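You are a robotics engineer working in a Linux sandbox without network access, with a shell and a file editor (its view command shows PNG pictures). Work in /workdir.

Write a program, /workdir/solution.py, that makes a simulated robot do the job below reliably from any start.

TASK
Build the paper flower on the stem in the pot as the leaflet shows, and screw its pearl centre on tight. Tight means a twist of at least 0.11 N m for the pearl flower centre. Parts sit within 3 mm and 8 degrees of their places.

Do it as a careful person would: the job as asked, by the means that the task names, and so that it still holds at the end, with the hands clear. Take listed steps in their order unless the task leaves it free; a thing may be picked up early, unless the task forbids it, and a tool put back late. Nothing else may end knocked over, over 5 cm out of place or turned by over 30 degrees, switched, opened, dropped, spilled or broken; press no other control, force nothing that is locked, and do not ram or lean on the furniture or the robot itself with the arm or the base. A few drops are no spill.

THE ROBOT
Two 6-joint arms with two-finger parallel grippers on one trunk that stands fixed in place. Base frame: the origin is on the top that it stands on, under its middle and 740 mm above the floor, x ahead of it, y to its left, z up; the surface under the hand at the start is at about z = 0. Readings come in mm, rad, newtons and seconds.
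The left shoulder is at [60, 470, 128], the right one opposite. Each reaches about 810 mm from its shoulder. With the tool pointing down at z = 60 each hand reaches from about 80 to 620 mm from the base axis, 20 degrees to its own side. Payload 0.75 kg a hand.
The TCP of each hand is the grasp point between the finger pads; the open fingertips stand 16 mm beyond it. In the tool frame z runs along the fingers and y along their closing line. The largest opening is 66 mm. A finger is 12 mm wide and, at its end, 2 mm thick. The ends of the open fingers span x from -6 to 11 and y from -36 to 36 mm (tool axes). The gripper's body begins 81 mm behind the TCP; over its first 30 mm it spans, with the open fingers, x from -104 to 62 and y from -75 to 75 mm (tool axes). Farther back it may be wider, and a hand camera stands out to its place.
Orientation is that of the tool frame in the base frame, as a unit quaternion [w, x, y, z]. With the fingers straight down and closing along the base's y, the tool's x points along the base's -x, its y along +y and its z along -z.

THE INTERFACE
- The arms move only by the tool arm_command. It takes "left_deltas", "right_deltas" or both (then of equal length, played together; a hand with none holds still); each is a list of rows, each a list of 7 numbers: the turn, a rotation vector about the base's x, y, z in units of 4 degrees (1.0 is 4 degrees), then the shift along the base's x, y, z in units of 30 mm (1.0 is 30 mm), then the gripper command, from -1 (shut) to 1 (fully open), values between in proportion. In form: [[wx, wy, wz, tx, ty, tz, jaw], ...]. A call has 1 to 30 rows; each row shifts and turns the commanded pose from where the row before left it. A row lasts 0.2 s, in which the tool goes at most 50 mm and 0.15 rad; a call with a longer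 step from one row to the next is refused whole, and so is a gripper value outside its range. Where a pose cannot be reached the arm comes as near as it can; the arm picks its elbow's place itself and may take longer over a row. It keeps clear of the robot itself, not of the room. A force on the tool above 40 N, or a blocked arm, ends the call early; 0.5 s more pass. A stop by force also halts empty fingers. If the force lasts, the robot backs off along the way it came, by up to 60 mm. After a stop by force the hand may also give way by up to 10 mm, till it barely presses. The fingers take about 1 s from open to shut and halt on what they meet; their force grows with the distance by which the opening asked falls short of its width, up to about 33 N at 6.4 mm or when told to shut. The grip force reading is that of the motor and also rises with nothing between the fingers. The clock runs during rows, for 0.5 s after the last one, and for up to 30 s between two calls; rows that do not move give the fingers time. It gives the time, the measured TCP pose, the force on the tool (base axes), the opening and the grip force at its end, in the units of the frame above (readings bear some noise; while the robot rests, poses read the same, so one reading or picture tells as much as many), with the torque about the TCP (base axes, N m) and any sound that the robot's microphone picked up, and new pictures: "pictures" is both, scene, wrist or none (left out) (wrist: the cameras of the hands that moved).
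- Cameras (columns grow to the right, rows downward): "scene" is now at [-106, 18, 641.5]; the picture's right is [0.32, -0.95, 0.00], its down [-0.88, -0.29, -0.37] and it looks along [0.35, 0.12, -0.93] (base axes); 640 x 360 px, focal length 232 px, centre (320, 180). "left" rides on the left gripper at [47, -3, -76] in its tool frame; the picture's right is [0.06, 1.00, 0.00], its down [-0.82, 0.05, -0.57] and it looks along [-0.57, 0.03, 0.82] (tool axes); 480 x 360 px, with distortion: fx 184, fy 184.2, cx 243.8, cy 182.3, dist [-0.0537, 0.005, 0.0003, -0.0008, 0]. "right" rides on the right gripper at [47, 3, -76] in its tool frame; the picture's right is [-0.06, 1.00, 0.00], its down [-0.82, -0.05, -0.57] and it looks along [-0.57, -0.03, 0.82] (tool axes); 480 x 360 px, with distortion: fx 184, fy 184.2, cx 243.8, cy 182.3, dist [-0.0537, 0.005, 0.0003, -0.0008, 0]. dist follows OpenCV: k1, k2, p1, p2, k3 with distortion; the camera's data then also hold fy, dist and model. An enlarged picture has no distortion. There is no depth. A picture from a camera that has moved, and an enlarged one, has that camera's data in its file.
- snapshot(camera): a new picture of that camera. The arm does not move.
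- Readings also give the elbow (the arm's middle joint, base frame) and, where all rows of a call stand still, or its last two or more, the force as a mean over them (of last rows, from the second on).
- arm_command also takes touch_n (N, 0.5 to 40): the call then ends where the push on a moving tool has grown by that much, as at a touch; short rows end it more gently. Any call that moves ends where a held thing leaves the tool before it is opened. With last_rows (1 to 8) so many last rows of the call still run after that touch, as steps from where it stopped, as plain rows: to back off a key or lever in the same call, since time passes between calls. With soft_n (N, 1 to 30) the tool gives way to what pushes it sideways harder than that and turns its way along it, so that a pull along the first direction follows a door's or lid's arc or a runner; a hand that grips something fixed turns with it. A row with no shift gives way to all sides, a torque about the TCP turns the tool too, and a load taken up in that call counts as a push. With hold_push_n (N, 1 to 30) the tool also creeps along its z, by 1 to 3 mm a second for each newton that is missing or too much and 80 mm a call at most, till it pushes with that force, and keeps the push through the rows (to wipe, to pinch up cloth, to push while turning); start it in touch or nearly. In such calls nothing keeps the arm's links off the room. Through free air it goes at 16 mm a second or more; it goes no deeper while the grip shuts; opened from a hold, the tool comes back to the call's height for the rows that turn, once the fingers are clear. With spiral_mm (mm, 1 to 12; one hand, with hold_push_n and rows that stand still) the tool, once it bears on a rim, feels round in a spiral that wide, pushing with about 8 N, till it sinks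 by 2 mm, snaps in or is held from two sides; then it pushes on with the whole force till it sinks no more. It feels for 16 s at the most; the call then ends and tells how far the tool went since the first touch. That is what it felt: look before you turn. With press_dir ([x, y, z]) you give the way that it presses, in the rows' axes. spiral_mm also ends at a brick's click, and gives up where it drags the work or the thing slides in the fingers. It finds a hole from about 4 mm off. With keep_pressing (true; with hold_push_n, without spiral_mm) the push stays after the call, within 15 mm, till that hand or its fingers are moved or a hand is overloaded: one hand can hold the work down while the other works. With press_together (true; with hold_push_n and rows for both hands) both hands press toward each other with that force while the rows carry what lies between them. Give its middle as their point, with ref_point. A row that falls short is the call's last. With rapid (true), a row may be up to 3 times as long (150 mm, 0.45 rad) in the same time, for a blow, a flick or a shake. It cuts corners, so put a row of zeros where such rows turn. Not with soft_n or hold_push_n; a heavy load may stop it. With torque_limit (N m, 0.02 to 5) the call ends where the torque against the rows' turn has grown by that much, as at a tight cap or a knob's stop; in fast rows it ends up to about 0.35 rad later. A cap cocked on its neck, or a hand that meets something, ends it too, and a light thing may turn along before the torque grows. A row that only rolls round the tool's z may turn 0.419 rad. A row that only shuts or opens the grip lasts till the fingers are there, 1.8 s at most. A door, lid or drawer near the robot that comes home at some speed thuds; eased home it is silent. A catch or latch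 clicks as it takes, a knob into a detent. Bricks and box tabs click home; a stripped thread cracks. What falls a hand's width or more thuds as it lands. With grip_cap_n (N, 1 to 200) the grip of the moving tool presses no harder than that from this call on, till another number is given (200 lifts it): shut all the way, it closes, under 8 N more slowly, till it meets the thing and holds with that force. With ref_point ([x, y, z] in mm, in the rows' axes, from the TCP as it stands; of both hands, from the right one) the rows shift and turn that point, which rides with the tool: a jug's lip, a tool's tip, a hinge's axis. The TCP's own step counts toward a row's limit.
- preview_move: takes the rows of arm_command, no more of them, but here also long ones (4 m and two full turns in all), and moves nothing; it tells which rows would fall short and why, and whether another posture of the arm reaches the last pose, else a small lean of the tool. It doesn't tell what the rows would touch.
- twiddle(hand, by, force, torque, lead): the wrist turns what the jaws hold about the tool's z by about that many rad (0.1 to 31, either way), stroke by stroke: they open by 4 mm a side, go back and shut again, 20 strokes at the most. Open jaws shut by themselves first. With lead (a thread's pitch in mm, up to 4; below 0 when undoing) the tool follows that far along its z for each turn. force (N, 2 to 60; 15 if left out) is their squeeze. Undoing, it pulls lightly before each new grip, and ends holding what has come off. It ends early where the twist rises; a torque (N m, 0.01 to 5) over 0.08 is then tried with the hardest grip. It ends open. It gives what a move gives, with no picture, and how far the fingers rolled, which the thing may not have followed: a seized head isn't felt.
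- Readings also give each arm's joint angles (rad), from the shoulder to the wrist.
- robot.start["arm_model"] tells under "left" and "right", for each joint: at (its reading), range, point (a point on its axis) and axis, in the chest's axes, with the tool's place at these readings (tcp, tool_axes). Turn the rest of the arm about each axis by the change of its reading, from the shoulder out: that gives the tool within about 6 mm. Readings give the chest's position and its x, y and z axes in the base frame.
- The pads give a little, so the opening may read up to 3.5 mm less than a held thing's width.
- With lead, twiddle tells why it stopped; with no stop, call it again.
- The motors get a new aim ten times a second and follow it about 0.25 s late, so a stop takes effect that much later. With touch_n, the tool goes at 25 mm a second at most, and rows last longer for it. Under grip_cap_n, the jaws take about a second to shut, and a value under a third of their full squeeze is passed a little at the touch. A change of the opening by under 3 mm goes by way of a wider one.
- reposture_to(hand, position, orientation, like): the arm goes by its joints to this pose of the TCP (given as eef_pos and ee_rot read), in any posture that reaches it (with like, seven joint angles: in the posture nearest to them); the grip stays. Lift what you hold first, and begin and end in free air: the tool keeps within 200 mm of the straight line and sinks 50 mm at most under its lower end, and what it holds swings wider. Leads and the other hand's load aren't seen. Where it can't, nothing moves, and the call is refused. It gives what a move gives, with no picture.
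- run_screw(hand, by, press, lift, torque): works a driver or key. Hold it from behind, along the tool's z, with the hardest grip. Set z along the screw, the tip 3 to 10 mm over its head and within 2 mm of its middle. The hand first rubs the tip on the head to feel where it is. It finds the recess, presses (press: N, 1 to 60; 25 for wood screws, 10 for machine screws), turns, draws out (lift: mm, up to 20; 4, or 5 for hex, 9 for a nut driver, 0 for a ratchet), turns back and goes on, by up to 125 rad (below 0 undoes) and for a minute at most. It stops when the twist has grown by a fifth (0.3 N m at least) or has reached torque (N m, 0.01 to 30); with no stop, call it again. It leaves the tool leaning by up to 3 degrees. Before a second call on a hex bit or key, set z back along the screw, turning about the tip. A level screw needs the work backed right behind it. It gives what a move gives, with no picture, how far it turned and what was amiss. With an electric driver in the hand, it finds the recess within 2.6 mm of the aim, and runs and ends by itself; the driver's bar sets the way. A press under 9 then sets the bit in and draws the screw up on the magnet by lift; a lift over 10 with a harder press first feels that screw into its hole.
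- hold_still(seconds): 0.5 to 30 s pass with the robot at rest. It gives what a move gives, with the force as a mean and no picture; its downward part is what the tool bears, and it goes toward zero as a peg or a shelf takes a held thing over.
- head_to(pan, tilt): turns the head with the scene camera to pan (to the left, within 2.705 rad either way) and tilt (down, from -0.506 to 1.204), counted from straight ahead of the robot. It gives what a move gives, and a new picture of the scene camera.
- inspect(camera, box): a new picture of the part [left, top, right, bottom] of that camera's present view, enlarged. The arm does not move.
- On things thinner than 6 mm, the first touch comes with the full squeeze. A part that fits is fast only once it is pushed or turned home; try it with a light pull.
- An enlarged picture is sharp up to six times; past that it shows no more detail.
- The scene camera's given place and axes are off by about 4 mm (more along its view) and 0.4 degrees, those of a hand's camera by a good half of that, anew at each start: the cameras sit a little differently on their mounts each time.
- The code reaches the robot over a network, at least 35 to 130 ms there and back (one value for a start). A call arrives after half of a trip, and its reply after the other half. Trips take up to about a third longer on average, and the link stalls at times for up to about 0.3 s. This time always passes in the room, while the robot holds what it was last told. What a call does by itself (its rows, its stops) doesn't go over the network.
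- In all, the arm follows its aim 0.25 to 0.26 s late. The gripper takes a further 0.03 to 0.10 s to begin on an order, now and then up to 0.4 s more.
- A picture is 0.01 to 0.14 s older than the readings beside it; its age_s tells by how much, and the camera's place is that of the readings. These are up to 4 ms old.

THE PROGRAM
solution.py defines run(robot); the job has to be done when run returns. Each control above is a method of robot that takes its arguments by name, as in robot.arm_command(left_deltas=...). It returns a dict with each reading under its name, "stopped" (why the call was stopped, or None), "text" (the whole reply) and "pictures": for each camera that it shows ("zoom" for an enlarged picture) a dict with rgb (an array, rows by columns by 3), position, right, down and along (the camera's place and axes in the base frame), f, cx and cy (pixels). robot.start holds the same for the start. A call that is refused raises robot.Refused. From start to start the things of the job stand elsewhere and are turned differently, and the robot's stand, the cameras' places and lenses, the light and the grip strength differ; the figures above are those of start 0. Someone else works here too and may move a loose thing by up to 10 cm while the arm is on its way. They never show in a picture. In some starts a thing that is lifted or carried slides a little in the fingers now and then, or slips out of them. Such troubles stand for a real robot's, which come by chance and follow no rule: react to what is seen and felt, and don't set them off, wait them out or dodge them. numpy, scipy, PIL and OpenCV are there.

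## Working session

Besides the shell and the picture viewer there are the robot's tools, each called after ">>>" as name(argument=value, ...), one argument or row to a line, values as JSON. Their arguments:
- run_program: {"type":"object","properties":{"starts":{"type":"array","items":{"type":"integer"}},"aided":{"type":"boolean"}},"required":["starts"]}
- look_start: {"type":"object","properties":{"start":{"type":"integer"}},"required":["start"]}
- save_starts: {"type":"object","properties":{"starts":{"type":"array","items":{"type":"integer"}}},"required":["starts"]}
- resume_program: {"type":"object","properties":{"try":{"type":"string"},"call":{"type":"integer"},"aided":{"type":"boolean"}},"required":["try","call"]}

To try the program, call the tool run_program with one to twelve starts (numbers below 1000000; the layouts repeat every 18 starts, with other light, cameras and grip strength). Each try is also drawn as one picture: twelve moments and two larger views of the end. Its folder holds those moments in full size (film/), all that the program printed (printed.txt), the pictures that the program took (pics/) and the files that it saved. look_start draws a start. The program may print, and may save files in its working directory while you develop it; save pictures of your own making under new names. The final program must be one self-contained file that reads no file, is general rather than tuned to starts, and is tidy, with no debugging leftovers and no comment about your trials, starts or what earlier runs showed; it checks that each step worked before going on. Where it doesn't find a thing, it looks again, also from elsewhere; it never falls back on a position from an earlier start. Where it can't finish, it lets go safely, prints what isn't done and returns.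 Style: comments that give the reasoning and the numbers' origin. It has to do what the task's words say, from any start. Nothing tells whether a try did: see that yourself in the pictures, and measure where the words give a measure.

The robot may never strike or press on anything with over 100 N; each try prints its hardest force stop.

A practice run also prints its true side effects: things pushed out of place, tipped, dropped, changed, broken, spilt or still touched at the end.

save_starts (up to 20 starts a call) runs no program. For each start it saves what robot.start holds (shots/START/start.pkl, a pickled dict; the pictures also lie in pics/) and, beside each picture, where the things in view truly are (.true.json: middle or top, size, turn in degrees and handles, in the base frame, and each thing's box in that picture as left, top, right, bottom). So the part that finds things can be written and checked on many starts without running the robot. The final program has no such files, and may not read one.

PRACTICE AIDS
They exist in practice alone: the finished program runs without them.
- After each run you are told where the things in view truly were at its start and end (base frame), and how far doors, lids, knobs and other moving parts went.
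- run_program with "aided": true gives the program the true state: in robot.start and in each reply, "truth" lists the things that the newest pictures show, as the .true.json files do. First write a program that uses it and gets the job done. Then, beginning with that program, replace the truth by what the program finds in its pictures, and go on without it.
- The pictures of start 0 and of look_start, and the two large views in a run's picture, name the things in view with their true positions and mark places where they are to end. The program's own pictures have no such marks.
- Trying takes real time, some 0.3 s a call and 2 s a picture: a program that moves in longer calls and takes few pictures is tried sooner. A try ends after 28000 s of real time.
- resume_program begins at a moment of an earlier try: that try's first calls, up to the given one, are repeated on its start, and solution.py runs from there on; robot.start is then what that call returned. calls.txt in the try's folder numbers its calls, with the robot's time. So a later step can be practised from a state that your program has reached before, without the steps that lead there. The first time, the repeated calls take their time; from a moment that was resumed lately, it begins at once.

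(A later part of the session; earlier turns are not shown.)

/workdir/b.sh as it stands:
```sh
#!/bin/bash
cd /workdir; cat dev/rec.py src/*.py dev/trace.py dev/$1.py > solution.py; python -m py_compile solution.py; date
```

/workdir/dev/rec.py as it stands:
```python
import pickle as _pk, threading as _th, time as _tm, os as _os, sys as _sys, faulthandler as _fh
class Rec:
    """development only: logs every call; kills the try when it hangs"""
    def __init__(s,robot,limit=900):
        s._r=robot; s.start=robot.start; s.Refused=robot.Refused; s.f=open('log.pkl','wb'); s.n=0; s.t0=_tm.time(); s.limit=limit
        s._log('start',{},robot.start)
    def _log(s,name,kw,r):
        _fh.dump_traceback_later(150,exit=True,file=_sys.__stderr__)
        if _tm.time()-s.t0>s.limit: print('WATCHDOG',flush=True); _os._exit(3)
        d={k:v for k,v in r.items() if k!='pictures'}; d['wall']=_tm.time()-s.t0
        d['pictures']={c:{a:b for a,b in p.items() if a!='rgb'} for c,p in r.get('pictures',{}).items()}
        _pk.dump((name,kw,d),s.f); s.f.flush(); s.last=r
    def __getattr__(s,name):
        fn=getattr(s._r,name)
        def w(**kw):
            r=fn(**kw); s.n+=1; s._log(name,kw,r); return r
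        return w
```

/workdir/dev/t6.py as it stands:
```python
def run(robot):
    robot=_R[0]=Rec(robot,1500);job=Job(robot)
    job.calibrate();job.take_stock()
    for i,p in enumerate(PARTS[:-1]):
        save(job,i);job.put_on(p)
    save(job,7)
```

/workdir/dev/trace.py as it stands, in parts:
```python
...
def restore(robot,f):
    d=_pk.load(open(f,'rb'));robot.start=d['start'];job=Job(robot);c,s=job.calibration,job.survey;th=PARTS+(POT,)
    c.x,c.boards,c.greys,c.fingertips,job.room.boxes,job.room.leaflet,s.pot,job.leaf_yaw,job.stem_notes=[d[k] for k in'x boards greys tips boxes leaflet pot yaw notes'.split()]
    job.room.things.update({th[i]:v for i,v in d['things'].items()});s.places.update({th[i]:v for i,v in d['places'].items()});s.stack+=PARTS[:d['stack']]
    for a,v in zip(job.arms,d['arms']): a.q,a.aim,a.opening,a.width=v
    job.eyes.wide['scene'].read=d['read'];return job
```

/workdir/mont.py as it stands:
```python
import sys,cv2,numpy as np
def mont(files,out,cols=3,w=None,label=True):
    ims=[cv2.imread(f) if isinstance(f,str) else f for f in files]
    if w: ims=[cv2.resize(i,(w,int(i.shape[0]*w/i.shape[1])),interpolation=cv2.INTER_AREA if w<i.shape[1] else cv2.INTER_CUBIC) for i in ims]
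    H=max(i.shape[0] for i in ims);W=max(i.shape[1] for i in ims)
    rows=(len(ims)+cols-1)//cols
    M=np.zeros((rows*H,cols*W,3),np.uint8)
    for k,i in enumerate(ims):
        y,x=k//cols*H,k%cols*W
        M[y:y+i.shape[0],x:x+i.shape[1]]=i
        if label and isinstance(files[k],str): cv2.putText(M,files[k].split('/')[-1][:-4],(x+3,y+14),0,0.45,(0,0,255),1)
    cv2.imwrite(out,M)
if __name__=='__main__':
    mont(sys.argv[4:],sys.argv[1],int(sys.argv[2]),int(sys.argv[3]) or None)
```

```bash
cd /workdir
sed -n '/STATE 0/,$p' runs/012_start2/trace.txt | cut -c1-150; echo; sed -n '/STATE 2/,$p' runs/012_start1/trace.txt | cut -c1-150
```

```text
[61 0s] STATE 0 call 61
[62 0s]   rec scene pot q0.83 [396.3   5.2   0.7] ax[0.2 0.1] tilt 0.2 yaw -25.1 o012
[63 0s]   rec scene leaf pair q0.88 [ 451.4 -240.4    6.6] ax[ 0.2 -0.6] tilt 0.6 yaw 77.1 o013
[63 0s] choose_grip leaf pair right [ 0.5  0.  20.4] lean 24.0 side 0.0 spin -30.0
[64 0s]   rec scene Thread q0.85 [397.9   5.5  -0. ] ax[-0. -0.] tilt 0.0 yaw -0.0 o014
[66 0s]   rec right Thread q0.98 [398.4   6.1   0. ] ax[-0.  0.] tilt 0.0 yaw -0.0 o015
[68 0s]   rec right Thread q1.00 [398.8   5.1   0. ] ax[-0.  0.] tilt 0.0 yaw 0.0 o016
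[68 0s]   fit 2 right Thread q1.00 [398.6   5.5   1.2] ax[-0.  0.] tilt 0.0 yaw -0.0 o017
[68 0s] measure_stem (array([397.9,   5.5,  -0. ]), array([398.6,   5.5,   1.2]))
[71 0s]   rec right leaf pair q0.98 [ 452.8 -240.5    5.5] ax[1.2 0.1] tilt 1.2 yaw 76.9 o018
[71 0s]   fit 2 right leaf pair q0.93 [ 452.9 -240.4    5.6] ax[ 0.3 -0.2] tilt 0.3 yaw 76.9 o019
[72 112s] glide right to [ 450.5 -232.    46. ] miss [-0.2  0.5  0.3] F[1.1, 1.0, 3.0]
[73 0s]   rec right leaf pair q0.82 [ 452.5 -239.4    4.9] ax[ 2.6 -0.4] tilt 2.6 yaw 76.8 o020
[73 0s]   fit 3 right leaf pair q0.85 [ 452.9 -239.6    5.2] ax[ 0.4 -0.1] tilt 0.4 yaw 76.8 o021
[74 114s] glide right to [ 450.5 -231.2   23.7] miss [ 0.2 -0.4 -0.4] F[2.9, 1.7, 3.7]
[74 114s] settle miss [ 0.2 -0.3 -0.4]
[75 116s] set_opening 0 -> 23.0 29.8N
[76 117s] glide right to [ 450.4 -231.9   82.2] miss [-0.1  0.8  0.7] F[-1.2, -0.7, -5.6]
[76 117s] pick [ 0.4  0.  19.9] lean 23.8 side -0.2 spin -30.0
[79 0s]   rec right leaf pair q0.61 [ 366.9 -146.5  226.6] ax[-1.2  1.4] tilt 1.9 yaw -132.7 o022
[79 0s] sight_held [-0.2  0.9 17.7] lean 25.0 side -1.6 spin -30.6
[80 0s]   rec scene Thread q0.80 [398.    5.6  -0. ] ax[-0. -0.] tilt 0.0 yaw -0.0 o023
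[81 127s] glide right to [396.8  -1.5 235.4] miss [-0.5 -1.  -0.9] F[-9.8, -12.1, -6.0]
[82 0s]   rec right leaf pair q0.49 [400.    7.8 216.8] ax[-3.9  3.8] tilt 5.4 yaw -132.8 o024
[82 0s] sight_held [ 2.4  1.9 20.6] lean 27.9 side -5.8 spin -31.4
[83 129s] glide right to [396.3  -6.  221.4] miss [0.  0.1 1.4] F[11.4, 12.5, 5.0]
[83 129s] settle miss [  0.1   0.2 204.5]
[85 130s] sink 11 at [  0.5   1.2 194.6] F[-6.3, -7.6, -2.4]
[87 133s] glide right to [396.3  -6.  131.4] miss [0.7 3.4 7.7] F[5.0, 5.8, 7.3]
[89 135s] set_opening 36.0 -> 35.8 0.0N
[90 137s] glide right to [396.3  -6.  241.4] miss [ 1.2 -1.3 -1.9] F[-11.3, -11.8, -6.0]
[92 0s]   rec scene leaf pair q0.80 [397.7   4.8  70.8] ax[-0.1  0.2] tilt 0.2 yaw 49.3 o025
[92 0s] STATE 1 call 92
[93 0s]   rec scene pot q0.67 [396.6   4.7   0.7] ax[0.2 0.1] tilt 0.2 yaw -26.3 o026
[94 0s]   rec scene sleeve q0.96 [226.   18.9  -0.7] ax[-0.9  0. ] tilt 0.9 yaw 13.7 o027
[94 0s] choose_grip sleeve left [-9.6  0.  43.3] lean 24.0 side 0.0 spin 168.0
[95 0s]   rec scene Thread q0.83 [398.2   5.   -0. ] ax[-0. -0.] tilt 0.0 yaw -0.0 o028
[97 0s]   rec left Thread q1.00 [397.2   5.8   0. ] ax[-0.  0.] tilt 0.0 yaw -0.0 o029
[99 0s]   rec left Thread q0.90 [397.7   7.4   0. ] ax[ 0. -0.] tilt 0.0 yaw 0.0 o030
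[99 0s]   fit 2 left Thread q0.83 [398.    6.2  -2.6] ax[ 0. -0.] tilt 0.0 yaw -0.0 o031
[99 0s] measure_stem (array([398.2,   5. ,  -0. ]), array([398. ,   6.2,  -2.6]))
[101 0s]   rec left sleeve q0.98 [225.9  19.6  -0.4] ax[-1.2  0.3] tilt 1.2 yaw 11.7 o032
[101 0s]   fit 2 left sleeve q0.97 [225.9  19.9   4. ] ax[-1.3 -0. ] tilt 1.3 yaw -1.8 o033
[102 157s] glide left to [216.3  18.3  69.2] miss [-1.  -0.7 -0.1] F[2.5, -13.8, -1.1]
[103 0s]   rec left sleeve q0.96 [226.8  19.7   0.2] ax[-1.6  0.3] tilt 1.6 yaw -5.0 o034
[103 0s]   fit 3 left sleeve q0.92 [226.4  20.    2.3] ax[-1.3 -0. ] tilt 1.3 yaw 8.5 o035
[104 159s] glide left to [217.3  16.9  45.5] miss [ 0.4 -0.4  1.2] F[-1.9, 12.8, 0.7]
[104 159s] settle miss [ 0.4 -0.4  1.2]
[105 160s] set_opening 0 -> 18.8 29.8N
[106 162s] glide left to [217.7  16.4 106.8] miss [ 0.2 -0.9 -1. ] F[-0.5, 0.3, -5.8]
[106 162s] pick [-10.1  -0.1  44.3] lean 23.7 side 0.2 spin 167.9
[108 0s]   rec left sleeve q0.79 [379.4  91.8 218.3] ax[ 1.2 -1.3] tilt 1.7 yaw -49.8 o036
[108 0s] sight_held [-12.7  -1.   45.6] lean 25.7 side 0.5 spin 166.0
[109 0s]   rec scene Thread q0.95 [398.4   4.8  -0. ] ax[-0.  0.] tilt 0.0 yaw -0.0 o037
[110 166s] glide left to [391.   10.1 262. ] miss [-0.9  0.6  0.7] F[-7.9, 13.1, -7.7]
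[111 0s]   rec left sleeve q0.84 [395.6   7.6 215.7] ax[ 2.6 -1.6] tilt 3.0 yaw -49.6 o038
[111 0s] sight_held [-14.8  -0.8  45.1] lean 28.8 side 0.3 spin 164.4
[112 168s] glide left to [390.6  10.2 247. ] miss [ 0.3 -0.5 -0.6] F[10.0, -15.6, 7.3]
[114 169s] settle miss [  0.1  -0.3 202.4]
[116 171s] sink 11 at [  0.8  -1.5 200. ] F[-4.5, 6.3, 3.5]
[118 175s] glide left to [390.6  10.2 132. ] miss [ 2.6 -1.8 28.9] F[0.3, 0.1, 23.2]
[120 177s] set_opening 32.0 -> 32.5 0.0N
[121 180s] glide left to [390.6  10.2 267. ] miss [ -1.8   1.2 -21.4] F[-8.2, 13.4, -7.0]
[122 186s] STATE 2 call 122
[123 0s]   rec scene pot q0.66 [396.4   4.2   0.7] ax[0.1 0.1] tilt 0.2 yaw -8.2 o039
[124 0s]   rec scene calyx q0.98 [ 105.6 -142.7    0.5] ax[ 0.  -0.5] tilt 0.5 yaw 35.9 o040
[124 0s] choose_grip calyx right [ 0.5  0.  20.4] lean 24.0 side 0.0 spin -42.0
[125 0s]   rec scene Thread q0.82 [398.    4.5  -0. ] ax[-0. -0.] tilt 0.0 yaw -0.0 o041
[125 0s] measure_stem (array([397.9,   5.5,  -0. ]), array([398.6,   5.5,   1.2]))
[127 0s]   rec right calyx q0.95 [ 106.5 -139.8   -0.1] ax[ 0.1 -0.6] tilt 0.6 yaw 36.2 o042
[127 0s]   fit 2 right calyx q0.96 [ 106.5 -139.8   -0.1] ax[-0.1 -0.6] tilt 0.6 yaw 36.1 o043
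[128 193s] glide right to [ 108.3 -131.4   40.4] miss [-0.  -0.4  0.1] F[0.7, 1.9, 3.9]
[129 0s]   rec right calyx q0.88 [ 107.4 -140.3    0.7] ax[ 0.2 -0.4] tilt 0.5 yaw 35.9 o044
[129 0s]   fit 3 right calyx q0.90 [ 107.3 -140.1    0.3] ax[ 0.  -0.6] tilt 0.6 yaw 36.0 o045
[130 195s] glide right to [ 109.1 -131.7   18.8] miss [-1.  -0.9 -0.1] F[-1.1, 2.2, 4.3]
[131 195s] settle miss [-0.7 -0.5 -0.4]
[132 196s] set_opening 0 -> 22.4 29.7N
[133 198s] glide right to [ 108.2 -131.1   78.8] miss [-0.1  0.5  0.8] F[0.3, -1.3, -6.0]
[133 198s] pick [ 0.1  0.  19.8] lean 23.8 side -0.2 spin -42.3
[135 0s]   rec right calyx q0.65 [ 373.9 -112.8  226.2] ax[0.3 1.5] tilt 1.5 yaw 176.6 o046
[135 0s] sight_held [ 1.3  1.  18.1] lean 25.1 side -1.4 spin -41.0
[136 0s]   rec scene Thread q0.82 [398.    4.5  -0. ] ax[-0. -0.] tilt 0.0 yaw -0.0 o047
[137 205s] glide right to [391.2  -0.3 235.1] miss [-1.2 -0.2 -0.8] F[-7.8, -13.0, -7.2]
[138 0s]   rec right calyx q0.69 [397.5   4.6 217.1] ax[-0.2 -1.6] tilt 1.6 yaw 175.3 o048
[138 0s] sight_held [ 0.9  0.7 19.4] lean 24.1 side 0.0 spin -41.1
[139 207s] glide right to [391.2  -0.1 221.5] miss [-0.2 -0.8 -0.8] F[1.3, 0.6, 3.8]
[141 208s] settle miss [ -0.2   0.2 203.8]
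[143 210s] sink 11 at [  0.5   2.9 196.9] F[-2.5, -2.4, 3.2]
[145 213s] SETBACK the right arm was stopped: stopped in row 12 (right hand): the force on the tool passed its limit at 41 N (the readings are from af

[128 194s] STATE 2 call 128
[129 0s]   rec scene pot q0.54 [236.6 -16.8   0.3] ax[0.2 0.1] tilt 0.2 yaw -6.8 o039
[134 0s]   rec scene pot q0.55 [236.6 -16.7   0.3] ax[0.3 0.1] tilt 0.3 yaw -6.7 o040
[137 0s]   rec right pot q0.50 [237.9 -17.8   0.1] ax[-0.   0.1] tilt 0.1 yaw -10.4 o041
[141 0s]   rec right pot q0.56 [237.4 -17.4  -0. ] ax[0.1 0. ] tilt 0.1 yaw -10.1 o042
[142 0s]   rec scene calyx q0.99 [ 298.1 -333.1    5.8] ax[0.1 0.2] tilt 0.3 yaw 10.8 o043
[142 0s] choose_grip calyx right [ 0.5  0.  20.4] lean 24.0 side 0.0 spin 102.0
[143 0s]   rec scene Thread q0.93 [237.8 -16.6  -0. ] ax[-0. -0.] tilt 0.0 yaw -0.0 o044
[143 0s] measure_stem (array([238. , -16.8,  -0. ]), array([238.2, -16.4,   0.3]))
[145 0s]   rec right calyx q0.98 [ 299.3 -332.4    6.6] ax[-1.8  1.2] tilt 2.2 yaw 10.8 o045
[145 0s]   fit 2 right calyx q0.98 [ 299.  -332.2    6.5] ax[-0.3  0.3] tilt 0.4 yaw 10.8 o046
[146 218s] glide right to [ 298.7 -340.9   47. ] miss [ 0.4 -0.2 -0.3] F[1.6, -0.8, 5.8]
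[147 0s]   rec right calyx q0.94 [ 299.9 -332.     6.3] ax[-2.3  0.6] tilt 2.4 yaw 10.8 o047
[147 0s]   fit 3 right calyx q0.96 [ 299.4 -332.     6.3] ax[-0.4  0.3] tilt 0.6 yaw 10.9 o048
[148 220s] glide right to [ 299.1 -340.7   24.8] miss [ 0.7 -0.3 -0.7] F[3.0, -0.7, 5.1]
[148 220s] settle miss [ 0.7 -0.3 -0.8]
[149 222s] set_opening 0 -> 22.7 31.6N
[150 223s] glide right to [ 299.4 -341.2   83.5] miss [-0.1 -0.8 -0.5] F[0.7, 0.1, -6.7]
[150 223s] pick [ 1.2  0.  19.8] lean 23.8 side -0.1 spin 102.2
[153 0s]   rec right calyx q0.67 [ 223.9 -135.1  222.6] ax[-1.4  1.9] tilt 2.3 yaw -57.6 o049
[153 0s] sight_held [ 2.6  0.4 19.9] lean 23.3 side -2.5 spin 102.1
[154 0s]   rec scene Thread q0.93 [237.8 -16.6  -0. ] ax[-0. -0.] tilt 0.0 yaw -0.0 o050
[155 235s] glide right to [228.5 -20.1 235.5] miss [-2.3 -1.1 -0.2] F[-1.9, -10.8, -5.8]
[156 0s]   rec right calyx q0.76 [235.5 -17.4 218.1] ax[0.2 0. ] tilt 0.2 yaw -56.7 o051
[156 0s] sight_held [ 2.5  0.5 19.7] lean 23.1 side -2.4 spin 102.2
[157 237s] glide right to [228.7 -19.9 220.4] miss [-0.3  0.9  0. ] F[-0.9, 2.9, 4.3]
[165 243s] settle miss [ -0.5   0.4 203. ]
[167 244s] sink 11 at [  0.2   1.5 196.7] F[-0.8, -4.4, 5.8]
[169 247s] glide right to [228.7 -19.9 147.4] miss [0.3 0.8 1.3] F[0.7, 1.2, 5.2]
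[171 250s] set_opening 36.0 -> 35.0 0.0N
[172 252s] glide right to [228.7 -19.9 240.4] miss [-0.9  0.5 -1.6] F[-3.2, -11.0, -6.1]
[174 0s]   rec scene calyx q0.81 [237.7 -16.3 127.8] ax[-0.   0.2] tilt 0.2 yaw 12.9 o052
[174 0s] STATE 3 call 174
[175 0s]   rec scene calyx q0.81 [237.7 -16.3 127.8] ax[-0.   0.2] tilt 0.2 yaw 12.9 o053
[176 0s]   rec scene purple ring q0.94 [496.1 316.3   0.5] ax[-0.4 -0.7] tilt 0.8 yaw 32.6 o054
[176 0s] choose_grip purple ring left [ 0.5  0.  20.4] lean 24.0 side 0.0 spin 24.0
[177 0s]   rec scene Thread q0.93 [237.9 -16.7  -0. ] ax[-0. -0.] tilt 0.0 yaw -0.0 o055
[177 0s] measure_stem (array([238. , -16.3,  -0. ]), array([238.7, -15.6,  -0.6]))
[179 0s]   rec left purple ring q0.87 [491.1 313.4   5. ] ax[2.2 0.7] tilt 2.3 yaw 32.2 o056
[179 0s]   fit 2 left purple ring q0.89 [491.5 313.6   5.1] ax[ 0.1 -0.2] tilt 0.2 yaw 32.3 o057
[180 264s] glide left to [500.2 314.8  45.5] miss [-0.9 -1.5 -1.5] F[1.5, -0.2, 3.3]
[181 0s]   rec left purple ring q0.96 [490.7 313.8   5.2] ax[1.6 0.4] tilt 1.6 yaw 31.6 o058
[181 0s]   fit 3 left purple ring q0.88 [491.  313.9   5. ] ax[ 0.1 -0.2] tilt 0.2 yaw 32.4 o059
[182 266s] glide left to [499.7 315.1  23.4] miss [ 0.9 -0.7  1.1] F[1.5, -1.3, 5.5]
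[183 267s] settle miss [ 0.4 -0.3  1.2]
[184 269s] set_opening 0 -> 22.7 31.7N
[185 270s] glide left to [500.  315.4  85. ] miss [ 1.4 -0.2 -0.1] F[0.1, 1.0, -4.8]
[185 270s] pick [ 0.4 -0.  21.7] lean 24.0 side 0.1 spin 24.3
[187 0s]   rec left purple ring q0.28 [224.1 130.3 218.9] ax[2.3 2.5] tilt 3.4 yaw 86.9 o060
[187 0s] SETBACK the purple ring has shifted in the fingers
```

```bash
cd /workdir && wc -l src/*.py dev/*.py lib.py && cat src/10_geom.py src/20_calib.py
```

```text
  146 src/10_geom.py
  314 src/20_calib.py
  288 src/30_motion.py
  288 src/40_shapes.py
  141 src/50_survey.py
  229 src/60_job.py
   20 dev/base0.py
   26 dev/kin0.py
   34 dev/meas.py
   22 dev/offline.py
   54 dev/petals.py
   17 dev/rec.py
   22 dev/t1.py
   16 dev/t2.py
   30 dev/t3.py
   41 dev/t4.py
   38 dev/t5.py
    6 dev/t6.py
   54 dev/trace.py
   48 lib.py
 1834 total
import itertools
from collections import namedtuple
from functools import cached_property

import cv2
import numpy as np
from scipy.interpolate import CubicSpline
from scipy.spatial.transform import Rotation

# ------------------------------------------------------------------------------------------------
# Geometry. Millimetres and radians; a pose is a 4 x 4 matrix, and most helpers take stacks of them.
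# ------------------------------------------------------------------------------------------------

DEG = np.pi / 180
UP = np.array([0.0, 0.0, 1.0])
norm = np.linalg.norm


def unit(v):
    return v / (norm(v, axis=-1, keepdims=True) + 1e-12)


def wrap(angle, period=2 * np.pi):
    return (angle + period / 2) % period - period / 2


def turn(axis, angle):
    """Turn about the x, y or z axis (0, 1, 2)."""
    angle = np.asarray(angle, float)
    pose = np.zeros(angle.shape + (4, 4))
    i, j = (axis + 1) % 3, (axis + 2) % 3
    pose[..., axis, axis] = pose[..., 3, 3] = 1
    pose[..., i, i] = pose[..., j, j] = np.cos(angle)
    pose[..., j, i] = np.sin(angle)
    pose[..., i, j] = -pose[..., j, i]
    return pose


def shift(x=0.0, y=0.0, z=0.0):
    offset = np.stack(np.broadcast_arrays(x, y, z), -1)
    pose = np.tile(np.eye(4), offset.shape[:-1] + (1, 1))
    pose[..., :3, 3] = offset
    return pose


def motion(six):
    """Pose from a rotation vector and a shift."""
    pose = np.eye(4)
    pose[:3, :3] = cv2.Rodrigues(np.array(six[:3], float))[0]
    pose[:3, 3] = six[3:]
    return pose


def rotvec(pose):
    return Rotation.from_matrix(pose[..., :3, :3]).as_rotvec()


def inverse(pose):
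    return np.linalg.inv(pose)


def apply(pose, points):
    points = np.asarray(points, float)
    if points.ndim == 1:
        return pose[..., :3, :3] @ points + pose[..., :3, 3]
    return points @ np.swapaxes(pose[..., :3, :3], -1, -2) + pose[..., None, :3, 3]


def between(a, b, share):
    """The pose that share of the way from a to b, on a straight line."""
    pose = a @ motion([*rotvec(inverse(a) @ b) * share, 0, 0, 0])
    pose[:3, 3] += (b - a)[:3, 3] * share
    return pose


def tilt_of(pose):
    return np.arccos(np.clip(pose[..., 2, 2], -1, 1))


def yaw_of(pose):
    """Turn about the vertical that is left when the pose is stood upright the shortest way."""
    return np.arctan2(pose[1, 0] - pose[0, 1], pose[0, 0] + pose[1, 1])


def circle(radius, z, count):
    angle = np.arange(count) * 2 * np.pi / count
    return np.c_[radius * np.cos(angle), radius * np.sin(angle), np.full(count, float(z))]


class Chain:
    """One arm as robot.start["arm_model"] gives it: a turret, two links and a ball wrist."""

    JOINTS = [0, 1, 3, 4, 5, 6]  # the third of the seven readings is a fixed dummy

    def __init__(self, start, hand):
        model = start["arm_model"][hand]
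        points = np.array(model["point"])
        upper = points[3] - points[1]
        self.limits = np.array(model["range"])[self.JOINTS]
        self.sense = model["axis"][0][2]  # the arms mirror each other
        self.shoulder = points[1] + np.round(start["chest position"])
        self.upper, self.fore = norm(upper), norm(points[5] - points[3])
        self.hand = norm(model["tcp"] - points[5])
        self.crank = np.arctan2(np.cross(model["axis"][1], UP) @ upper, upper[2]) - model["at"][1]

    def links(self, q):
        """Elbow point, wrist point and tool pose."""
        q = np.moveaxis(np.asarray(q, float), -1, 0)
        turret = turn(2, self.sense * q[0])
        elbow = self.shoulder + (turret @ turn(1, q[1] + self.crank))[..., :3, 2] * self.upper
        fore = turret @ turn(1, q[1] + q[2])
        wrist = elbow + fore[..., :3, 2] * self.fore
        tool = fore @ turn(2, self.sense * q[3]) @ turn(1, q[4]) @ turn(2, self.sense * q[5])
        tool[..., :3, 3] = wrist + tool[..., :3, 2] * self.hand
        return elbow, wrist, tool

    def forward(self, q):
        return self.links(q)[2]

    def solve(self, tool):
        """Joint angles with the elbow up and the wrist bent forward. Out of reach, the elbow comes out straight."""
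        reach = tool[..., :3, 3] - tool[..., :3, 2] * self.hand - self.shoulder
        heading = np.arctan2(reach[..., 1], reach[..., 0])
        cosine = ((reach ** 2).sum(-1) - self.upper ** 2 - self.fore ** 2) / (2 * self.upper * self.fore)
        bend = np.arccos(np.clip(cosine, -1, 1))
        lean = (np.arctan2(norm(reach[..., :2], axis=-1), reach[..., 2])
                - np.arctan2(self.fore * np.sin(bend), self.upper + self.fore * np.cos(bend)))
        rest = turn(1, -lean - bend) @ turn(2, -heading) @ tool
        return np.stack([self.sense * heading, lean - self.crank, bend + self.crank,
                         self.sense * np.arctan2(rest[..., 1, 2], rest[..., 0, 2]), tilt_of(rest),
                         self.sense * np.arctan2(rest[..., 2, 1], -rest[..., 2, 0])], -1)

    def levers(self, q):
        """How far the weight hangs out beyond the shoulder and the elbow, in metres."""
        elbow, wrist, tool = self.links(q)
        out = turn(2, self.sense * np.asarray(q)[..., 0])[..., :3, 0]
        hand = (wrist + tool[..., :3, 3]) / 2
        fore = ((wrist + hand) / 2 - elbow) * out
        return np.stack([((elbow - self.shoulder) * out + 0.6 * fore).sum(-1), fore.sum(-1)], -1) / 1000

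    def wrist_levers(self, q):
        """How fast the hand's direction sinks with the forearm's roll and with the wrist's bend."""
        q = np.moveaxis(np.asarray(q, float), -1, 0)
        pitch = q[1] + q[2]
        return np.stack([-np.sin(pitch) * np.sin(q[3]) * np.sin(q[4]),
                         np.cos(pitch) * np.sin(q[4]) + np.sin(pitch) * np.cos(q[3]) * np.cos(q[4])], -1)


# ------------------------------------------------------------------------------------------------
# Pictures, and the calibration that turns the motors' readings into true poses
# ------------------------------------------------------------------------------------------------

HANDS = ("left", "right")
BOARD_SIZES = ((290, 300), (290, 260))  # the two work boards, along x and y
BOARD_TOP = 6.0
FINGERTIPS = np.array([0.0, 0.0, 16.0])  # in tool axes
BOARD_BORDER = 5.5  # width of the wooden strip round each board


def read_pose(picture):
    pose = shift(*picture["position"])
    axes = np.array([picture["right"], picture["down"], picture["along"]]).T
    pose[:3, :3] = Rotation.from_matrix(axes).as_matrix()
    return pose


def sample(image, pixels):
    """Bilinear samples of an image; zero outside it."""
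    flat = np.nan_to_num(pixels.reshape(-1, 2), nan=-9).astype(np.float32)
    rows = -(-len(flat) // 1024) + 1  # cv2.remap takes no very long rows
    values = cv2.remap(image, np.resize(flat, (rows, 1024, 2)), None, cv2.INTER_LINEAR)
    return values.reshape(rows * 1024, -1)[:len(flat)].reshape(pixels.shape[:-1] + image.shape[2:])


def blur(image, sigma):
    return cv2.GaussianBlur(image.astype(np.float32), (0, 0), sigma)


def disc(radius):
    return cv2.getStructuringElement(cv2.MORPH_ELLIPSE, (2 * int(radius) + 1,) * 2)


def robust_fit(misses, x, spread, rounds):
    """Gauss-Newton with Cauchy weights. misses(x) counts in standard deviations; x is expected
    within spread of zero. Gives the best x and its covariance."""
    for _ in range(rounds):
        miss = misses(x)
        slope = np.stack([misses(x + step) - miss for step in np.diag(spread * 1e-4)], 1) * 1e4
        weighted = slope.T / (1 + (miss / 2) ** 2)
        covariance = inverse(weighted @ slope + np.eye(len(x)))
        x = x - spread * (covariance @ (weighted @ miss + x / spread))
    return x, covariance * np.outer(spread, spread)


class View:
    """A picture with its lens. Its pose follows the calibration as that improves."""

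    def __init__(self, picture, camera, calibration):
        self.camera, self.calibration = camera, calibration
        self.rgb = np.asarray(picture["rgb"], np.float32)
        self.size = np.array(self.rgb.shape[1::-1])
        self.f = np.array([picture["f"], picture.get("fy", picture["f"])])
        self.centre = np.array([picture["cx"], picture["cy"]]) - 0.5  # pixel middles are whole numbers here
        self.dist = np.array(picture.get("dist", np.zeros(5)), float)
        self.read = read_pose(picture)
        self.layers = {}
        if camera in HANDS:
            self.q = calibration.chains[camera].solve(self.read @ inverse(calibration.mounts[camera]))
        self.pose = calibration.camera_poses([self])[0]

    @property
    def eye(self):
        return self.pose[:3, 3]

    def to_pixels(self, local):
        """Pixels of points given in the camera's own axes."""
        xy = np.clip(local[..., :2] / np.maximum(local[..., 2:], 1.0), -3, 3)
        if self.dist.any():
            k1, k2, p1, p2, _ = self.dist
            r2 = (xy ** 2).sum(-1, keepdims=True)
            xy = xy * (1 + k1 * r2 + k2 * r2 ** 2 + 2 * xy @ [[p2], [p1]]) + r2 * [p2, p1]
        return xy * self.f + self.centre

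    def project(self, points, pose=None):
        return self.to_pixels(apply(inverse(self.pose if pose is None else pose), points))

    def rays(self, pixels):
        xy = (np.asarray(pixels, float) - self.centre) / self.f
        xy = cv2.undistortPoints(xy.reshape(-1, 1, 2), np.eye(3), self.dist).reshape(xy.shape)
        return unit(xy @ self.pose[:3, :2].T + self.pose[:3, 2])

    def on_level(self, pixels, z):
        rays = self.rays(pixels)
        return self.eye + rays * (z - self.eye[2]) / np.minimum(rays[..., 2:], -1e-3)

    def scale(self, point):
        """Pixels per millimetre at that point."""
        return self.f[0] / max((point - self.eye) @ self.pose[:3, 2], 30.0)

    def inside(self, pixels, margin=0):
        return ((pixels >= margin) & (pixels <= self.size - 1 - margin)).all(-1)

    @cached_property
    def chroma(self):
        """Colour as a complex number: its angle is the hue, its size the saturation."""
        rgb = blur(self.rgb, 0.8)
        level = rgb.mean(2) + 12
        fading = np.minimum(130 / level, 1)[..., None]  # a cast shows less in the highlights
        red, green, blue = np.moveaxis(rgb / self.calibration.grey(self.camera) ** fading, -1, 0)
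        return (red - (green + blue) / 2 + 0.866j * (green - blue)) / level

    @cached_property
    def black(self):
        """Where the robot's own black parts may be."""
        return ((blur(self.rgb.max(2), 0.8) < 55) & (abs(self.chroma) < 0.25)).astype(np.float32)

    def layer(self, colour):
        """From 0 to 1, how much each pixel has of a colour (hue, saturation); for None, its brightness."""
        if colour not in self.layers:
            if colour is None:
                layer = 1.5 * np.log(self.rgb.mean(2) + 20)
            else:
                along = self.chroma * np.exp(-1j * colour[0] * DEG) / colour[1]
                layer = np.clip(1.6 * (along.real - 1.5 * abs(along.imag)) - 0.45, 0, 1)
                if colour[1] <= 0.1:  # nearly white: the tint tells it in the shade, the brightness in the light
                    layer = 0.6 * layer + self.layer(None)
            self.layers[colour] = blur(layer, 0.9)
        return self.layers[colour]


class Calibration:
    """The hands truly stand some degrees off their readings. That is well described by a zero error
    of each joint, some sag under weight, the seat of each arm's foot and that of each camera. All are fitted
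    together to the wooden borders of the two boards, as seen by all three cameras."""

    # Expected size of: joint zeros, sag of shoulder and elbow per metre of lever, sag of the wrist,
    # the camera's turn and shift on its mount, the turn and shift of the arm's foot.
    ARM = np.r_[np.array([0.6, 0.5, 0.7, 3, 2.5, 3.5, 0.7, 0.8, 0.2]) * DEG,
                [0.25 * DEG] * 3, [2.5] * 3, [0.3 * DEG] * 3, [2.0] * 3]
    SCENE = np.r_[[0.4 * DEG] * 3, 4, 4, 6]
    BOARD = np.r_[2 * DEG, 12, 12]
    SPREAD = np.r_[ARM, ARM, SCENE, BOARD, BOARD]
    SLOTS = {"left": slice(0, 21), "right": slice(21, 42), "scene": slice(42, 48), "boards": slice(48, 54)}

    def __init__(self, start):
        self.chains = {hand: Chain(start, hand) for hand in HANDS}
        self.mounts = {hand: inverse(self.read_tool(hand, start)) @ read_pose(start["pictures"][hand])
                       for hand in HANDS}
        self.x = np.zeros(len(self.SPREAD))
        self.covariance = np.diag(self.SPREAD ** 2)
        self.boards = []
        self.sightings = []
        self.fingertips = {}  # the point midway between them, in each hand camera's axes
        self.greys = {camera: [] for camera in start["pictures"]}

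    def grey(self, camera):
        """This camera's colour cast, as it shows on the grey boards."""
        return np.median(self.greys[camera] or [np.ones(3)], 0).astype(np.float32)

    def read_tool(self, hand, reply):
        tool = self.chains[hand].forward(np.array(reply[hand + "_joint angles"])[Chain.JOINTS])
        tool[:3, 3] = reply[hand + "_eef_pos"]  # given more finely than the joint angles
        return tool

    def joint_error(self, hand, q, x):
        arm, chain = x[self.SLOTS[hand]], self.chains[hand]
        error = np.zeros(np.shape(q)) + arm[:6]
        error[..., 1:3] += arm[6:8] * chain.levers(q)
        error[..., 3:5] += arm[8] * chain.wrist_levers(q)
        return error

    def foot(self, hand, x):
        place = self.chains[hand].shoulder[:2]
        return shift(*place) @ motion(x[self.SLOTS[hand]][15:]) @ shift(*-place)

    def true_tool(self, hand, q, x=None):
        x = self.x if x is None else x
        return self.foot(hand, x) @ self.chains[hand].forward(q + self.joint_error(hand, q, x))

    def joints_for(self, hand, tool):
        """The readings at which the tool truly has this pose."""
        q = self.chains[hand].solve(inverse(self.foot(hand, self.x)) @ tool)
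        return q - self.joint_error(hand, q - self.x[self.SLOTS[hand]][:6], self.x)

    def mount(self, hand, x=None):
        x = self.x if x is None else x
        return self.mounts[hand] @ motion(x[self.SLOTS[hand]][9:15])

    def camera_poses(self, views, x=None):
        """True poses of some views of one camera."""
        x = self.x if x is None else x
        camera = views[0].camera
        if camera == "scene":
            return np.array([view.read for view in views]) @ motion(x[self.SLOTS[camera]])
        return self.true_tool(camera, np.array([view.q for view in views]), x) @ self.mount(camera, x)

    @staticmethod
    def border(size, along=0.0, inset=BOARD_BORDER / 2):
        """Points round a board's top face, in the board's axes."""
        corners = np.array([[1, 1, 0], [-1, 1, 0], [-1, -1, 0], [1, -1, 0]]) * (np.r_[size, 0] / 2 - inset)
        shares = np.linspace(0.04, 0.96, 30)[:, None] + along
        return np.concatenate([a + (b - a) * shares for a, b in zip(corners, np.roll(corners, -1, 0))])

    def board_poses(self, x=None):
        x = self.x if x is None else x
        return [board @ shift(dx, dy) @ turn(2, yaw)
                for board, (yaw, dx, dy) in zip(self.boards, x[self.SLOTS["boards"]].reshape(2, 3))]

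    def floor(self, points, margin=0.0):
        """Height of the bench, or of a board that lies within margin, under each point."""
        return BOARD_TOP * np.any([(abs(apply(inverse(pose), points)[..., :2]) < np.array(size) / 2 + margin).all(-1)
                                   for pose, size in zip(self.board_poses(), BOARD_SIZES)], 0)

    def border_points(self, x, eyes, along=0.0):
        """The middle of the wood as seen from these places: from outside, the side face shows too."""
        inner, outer = (np.concatenate([apply(pose, self.border(size, along, inset))
                                        for pose, size in zip(self.board_poses(x), BOARD_SIZES)])
                        for inset in (BOARD_BORDER, 0))
        side_shows = ((eyes[..., None, :] - outer) * (outer - inner)).sum(-1, keepdims=True) > 0
        return (inner + outer - side_shows * UP * BOARD_TOP) / 2

    @staticmethod
    def woodiness(view):
        """Bright where a narrow strip is yellower than what lies on both sides of it."""
        red, green, blue = np.moveaxis(blur(view.rgb, 0.7), -1, 0)
        yellow = ((red + green) / 2 - blue) * 140 / np.percentile(green, 70)
        return np.clip(cv2.morphologyEx(yellow.astype(np.float32), cv2.MORPH_TOPHAT, disc(9)), 0, 80)

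    def find_boards(self, view):
        """Match each board's outline against a plan of the table (2 mm cells) made from a scene view."""
        grid = np.stack(np.meshgrid(np.arange(0, 660, 2.0), np.arange(-620, 560, 2.0), [BOARD_TOP], indexing="ij"), -1)
        plan = sample(np.minimum(self.woodiness(view), 25), view.project(grid[:, :, 0]))
        plan = blur(plan, 1.5) - blur(plan, 6)
        self.boards = []
        for size in BOARD_SIZES:
            found = []
            for yaw in np.arange(-44, 45) * DEG:
                cells = np.round(apply(turn(2, yaw), self.border(size))[:, :2] / 2).astype(int)
                outline = np.zeros((221, 221), np.float32)
                outline[tuple((cells + 110).T)] = 1 / len(cells)
                _, score, _, (j, i) = cv2.minMaxLoc(cv2.filter2D(plan, -1, outline, borderType=cv2.BORDER_CONSTANT))
                found.append((score, shift(*grid[i, j, 0]) @ turn(2, yaw)))
            score, pose = max(found, key=lambda entry: entry[0])
            if score < 3:
                return False
            self.boards.append(pose)
            plan[(abs(apply(inverse(pose), grid[:, :, 0])[..., :2]) < np.array(size) / 2 + 6).all(-1)] = 0
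        return True

    def pose_covariance(self, view):
        back = inverse(self.camera_poses([view])[0])
        moves = np.array([back @ self.camera_poses([view], self.x + step)[0] for step in np.diag(self.SPREAD * 1e-3)])
        slope = np.c_[rotvec(moves), moves[:, :3, 3]].T / (self.SPREAD * 1e-3)
        return slope @ self.covariance @ slope.T + np.diag([0.1 * DEG] * 3 + [0.5] * 3) ** 2

    def add(self, view):
        """Find the borders in this view and fit everything anew. Tells whether the view was of use."""
        wood = self.woodiness(view)
        pose, covariance = self.camera_poses([view])[0], self.pose_covariance(view)
        points, ahead = self.border_points(self.x, pose[:3, 3]), self.border_points(self.x, pose[:3, 3], 0.005)

        # The best of many likely poses brings each border within reach of the search across it.
        ridges = blur(np.minimum(wood, 30), 2.5) - blur(np.minimum(wood, 30), 8)
        root = np.linalg.cholesky(covariance)
        draws = np.random.default_rng(0).normal(size=(2500, 6))
        best = np.zeros(6)
        for width in (1.3, 0.4, 0.15):
            tries = best + draws * width
            poses = pose @ np.array([motion(root @ draw) for draw in tries])
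            scores = sample(ridges, view.project(points, poses)).sum(1) - 2 * (tries ** 2).sum(1)
            best = tries[scores.argmax()]

        smooth = blur(wood, 1.3)
        robot = cv2.dilate((view.rgb.max(2) < 0.4 * np.percentile(view.rgb, 70)).astype(np.float32), disc(3))
        for reach in (7, 4, 3):
            now = pose @ motion(root @ best)
            pixels = view.project(points, now)
            normals = unit(view.project(ahead, now) - pixels)[:, ::-1] * [1, -1]
            steps = np.arange(-reach, reach + 1.0)
            profiles = sample(smooth, pixels[:, None] + normals[:, None] * steps[:, None])
            offsets, heights = peaks(profiles)
            seen = (heights > 14) & view.inside(pixels, 8) & (sample(robot, pixels) == 0)
            if seen.sum() < 25:
                return False
            targets, normals = (pixels + normals * (offsets - reach)[:, None])[seen], normals[seen]

            def misses(draw):
                return ((view.project(points[seen], pose @ motion(root @ draw)) - targets) * normals).sum(1) / 0.4

            best, _ = robust_fit(misses, best, np.ones(6), 4)
        if self.sightings and ((abs(misses(best)) < 2).sum() < max(25, 0.6 * seen.sum()) or norm(best) > 7):
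            return False
        self.sightings.append((view, seen, targets, normals))
        self.x, self.covariance = robust_fit(self.misses, self.x, self.SPREAD, 8)
        view.pose = self.camera_poses([view])[0]
        spots = view.project(apply(np.array(self.board_poses()), np.r_[circle(60, 0, 40), circle(110, 0, 80)]))
        colours = sample(blur(view.rgb, 1.5), spots[view.inside(spots, 3) & (sample(robot, spots) == 0)])
        self.greys[view.camera] += list(colours / colours.mean(1, keepdims=True))
        return True

    def misses(self, x):
        misses = [np.tile(apply(self.mount(hand, x), point) - FINGERTIPS, 9) / 0.6  # ninefold, as it is no outlier
                  for hand, point in self.fingertips.items()]
        for camera in ("scene",) + HANDS:
            sightings = [sighting for sighting in self.sightings if sighting[0].camera == camera]
            if sightings:
                poses = self.camera_poses([sighting[0] for sighting in sightings], x)
                misses += [((view.project(points[seen], pose) - targets) * normals).sum(1) / 0.4
                           for (view, seen, targets, normals), pose, points
                           in zip(sightings, poses, self.border_points(x, poses[:, :3, 3]))]
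        return np.concatenate(misses)


def peaks(profiles):
    """Place (between samples) and height of each row's maximum; height 0 where that is at an end."""
    index = profiles.argmax(1)
    inner = np.clip(index, 1, profiles.shape[1] - 2)
    before, top, after = (profiles[np.arange(len(profiles)), inner + step] for step in (-1, 0, 1))
    fraction = np.clip((after - before) / np.maximum(2 * (2 * top - before - after), 1e-6), -0.5, 0.5)
    return inner + fraction, np.where(index == inner, top, 0)
```

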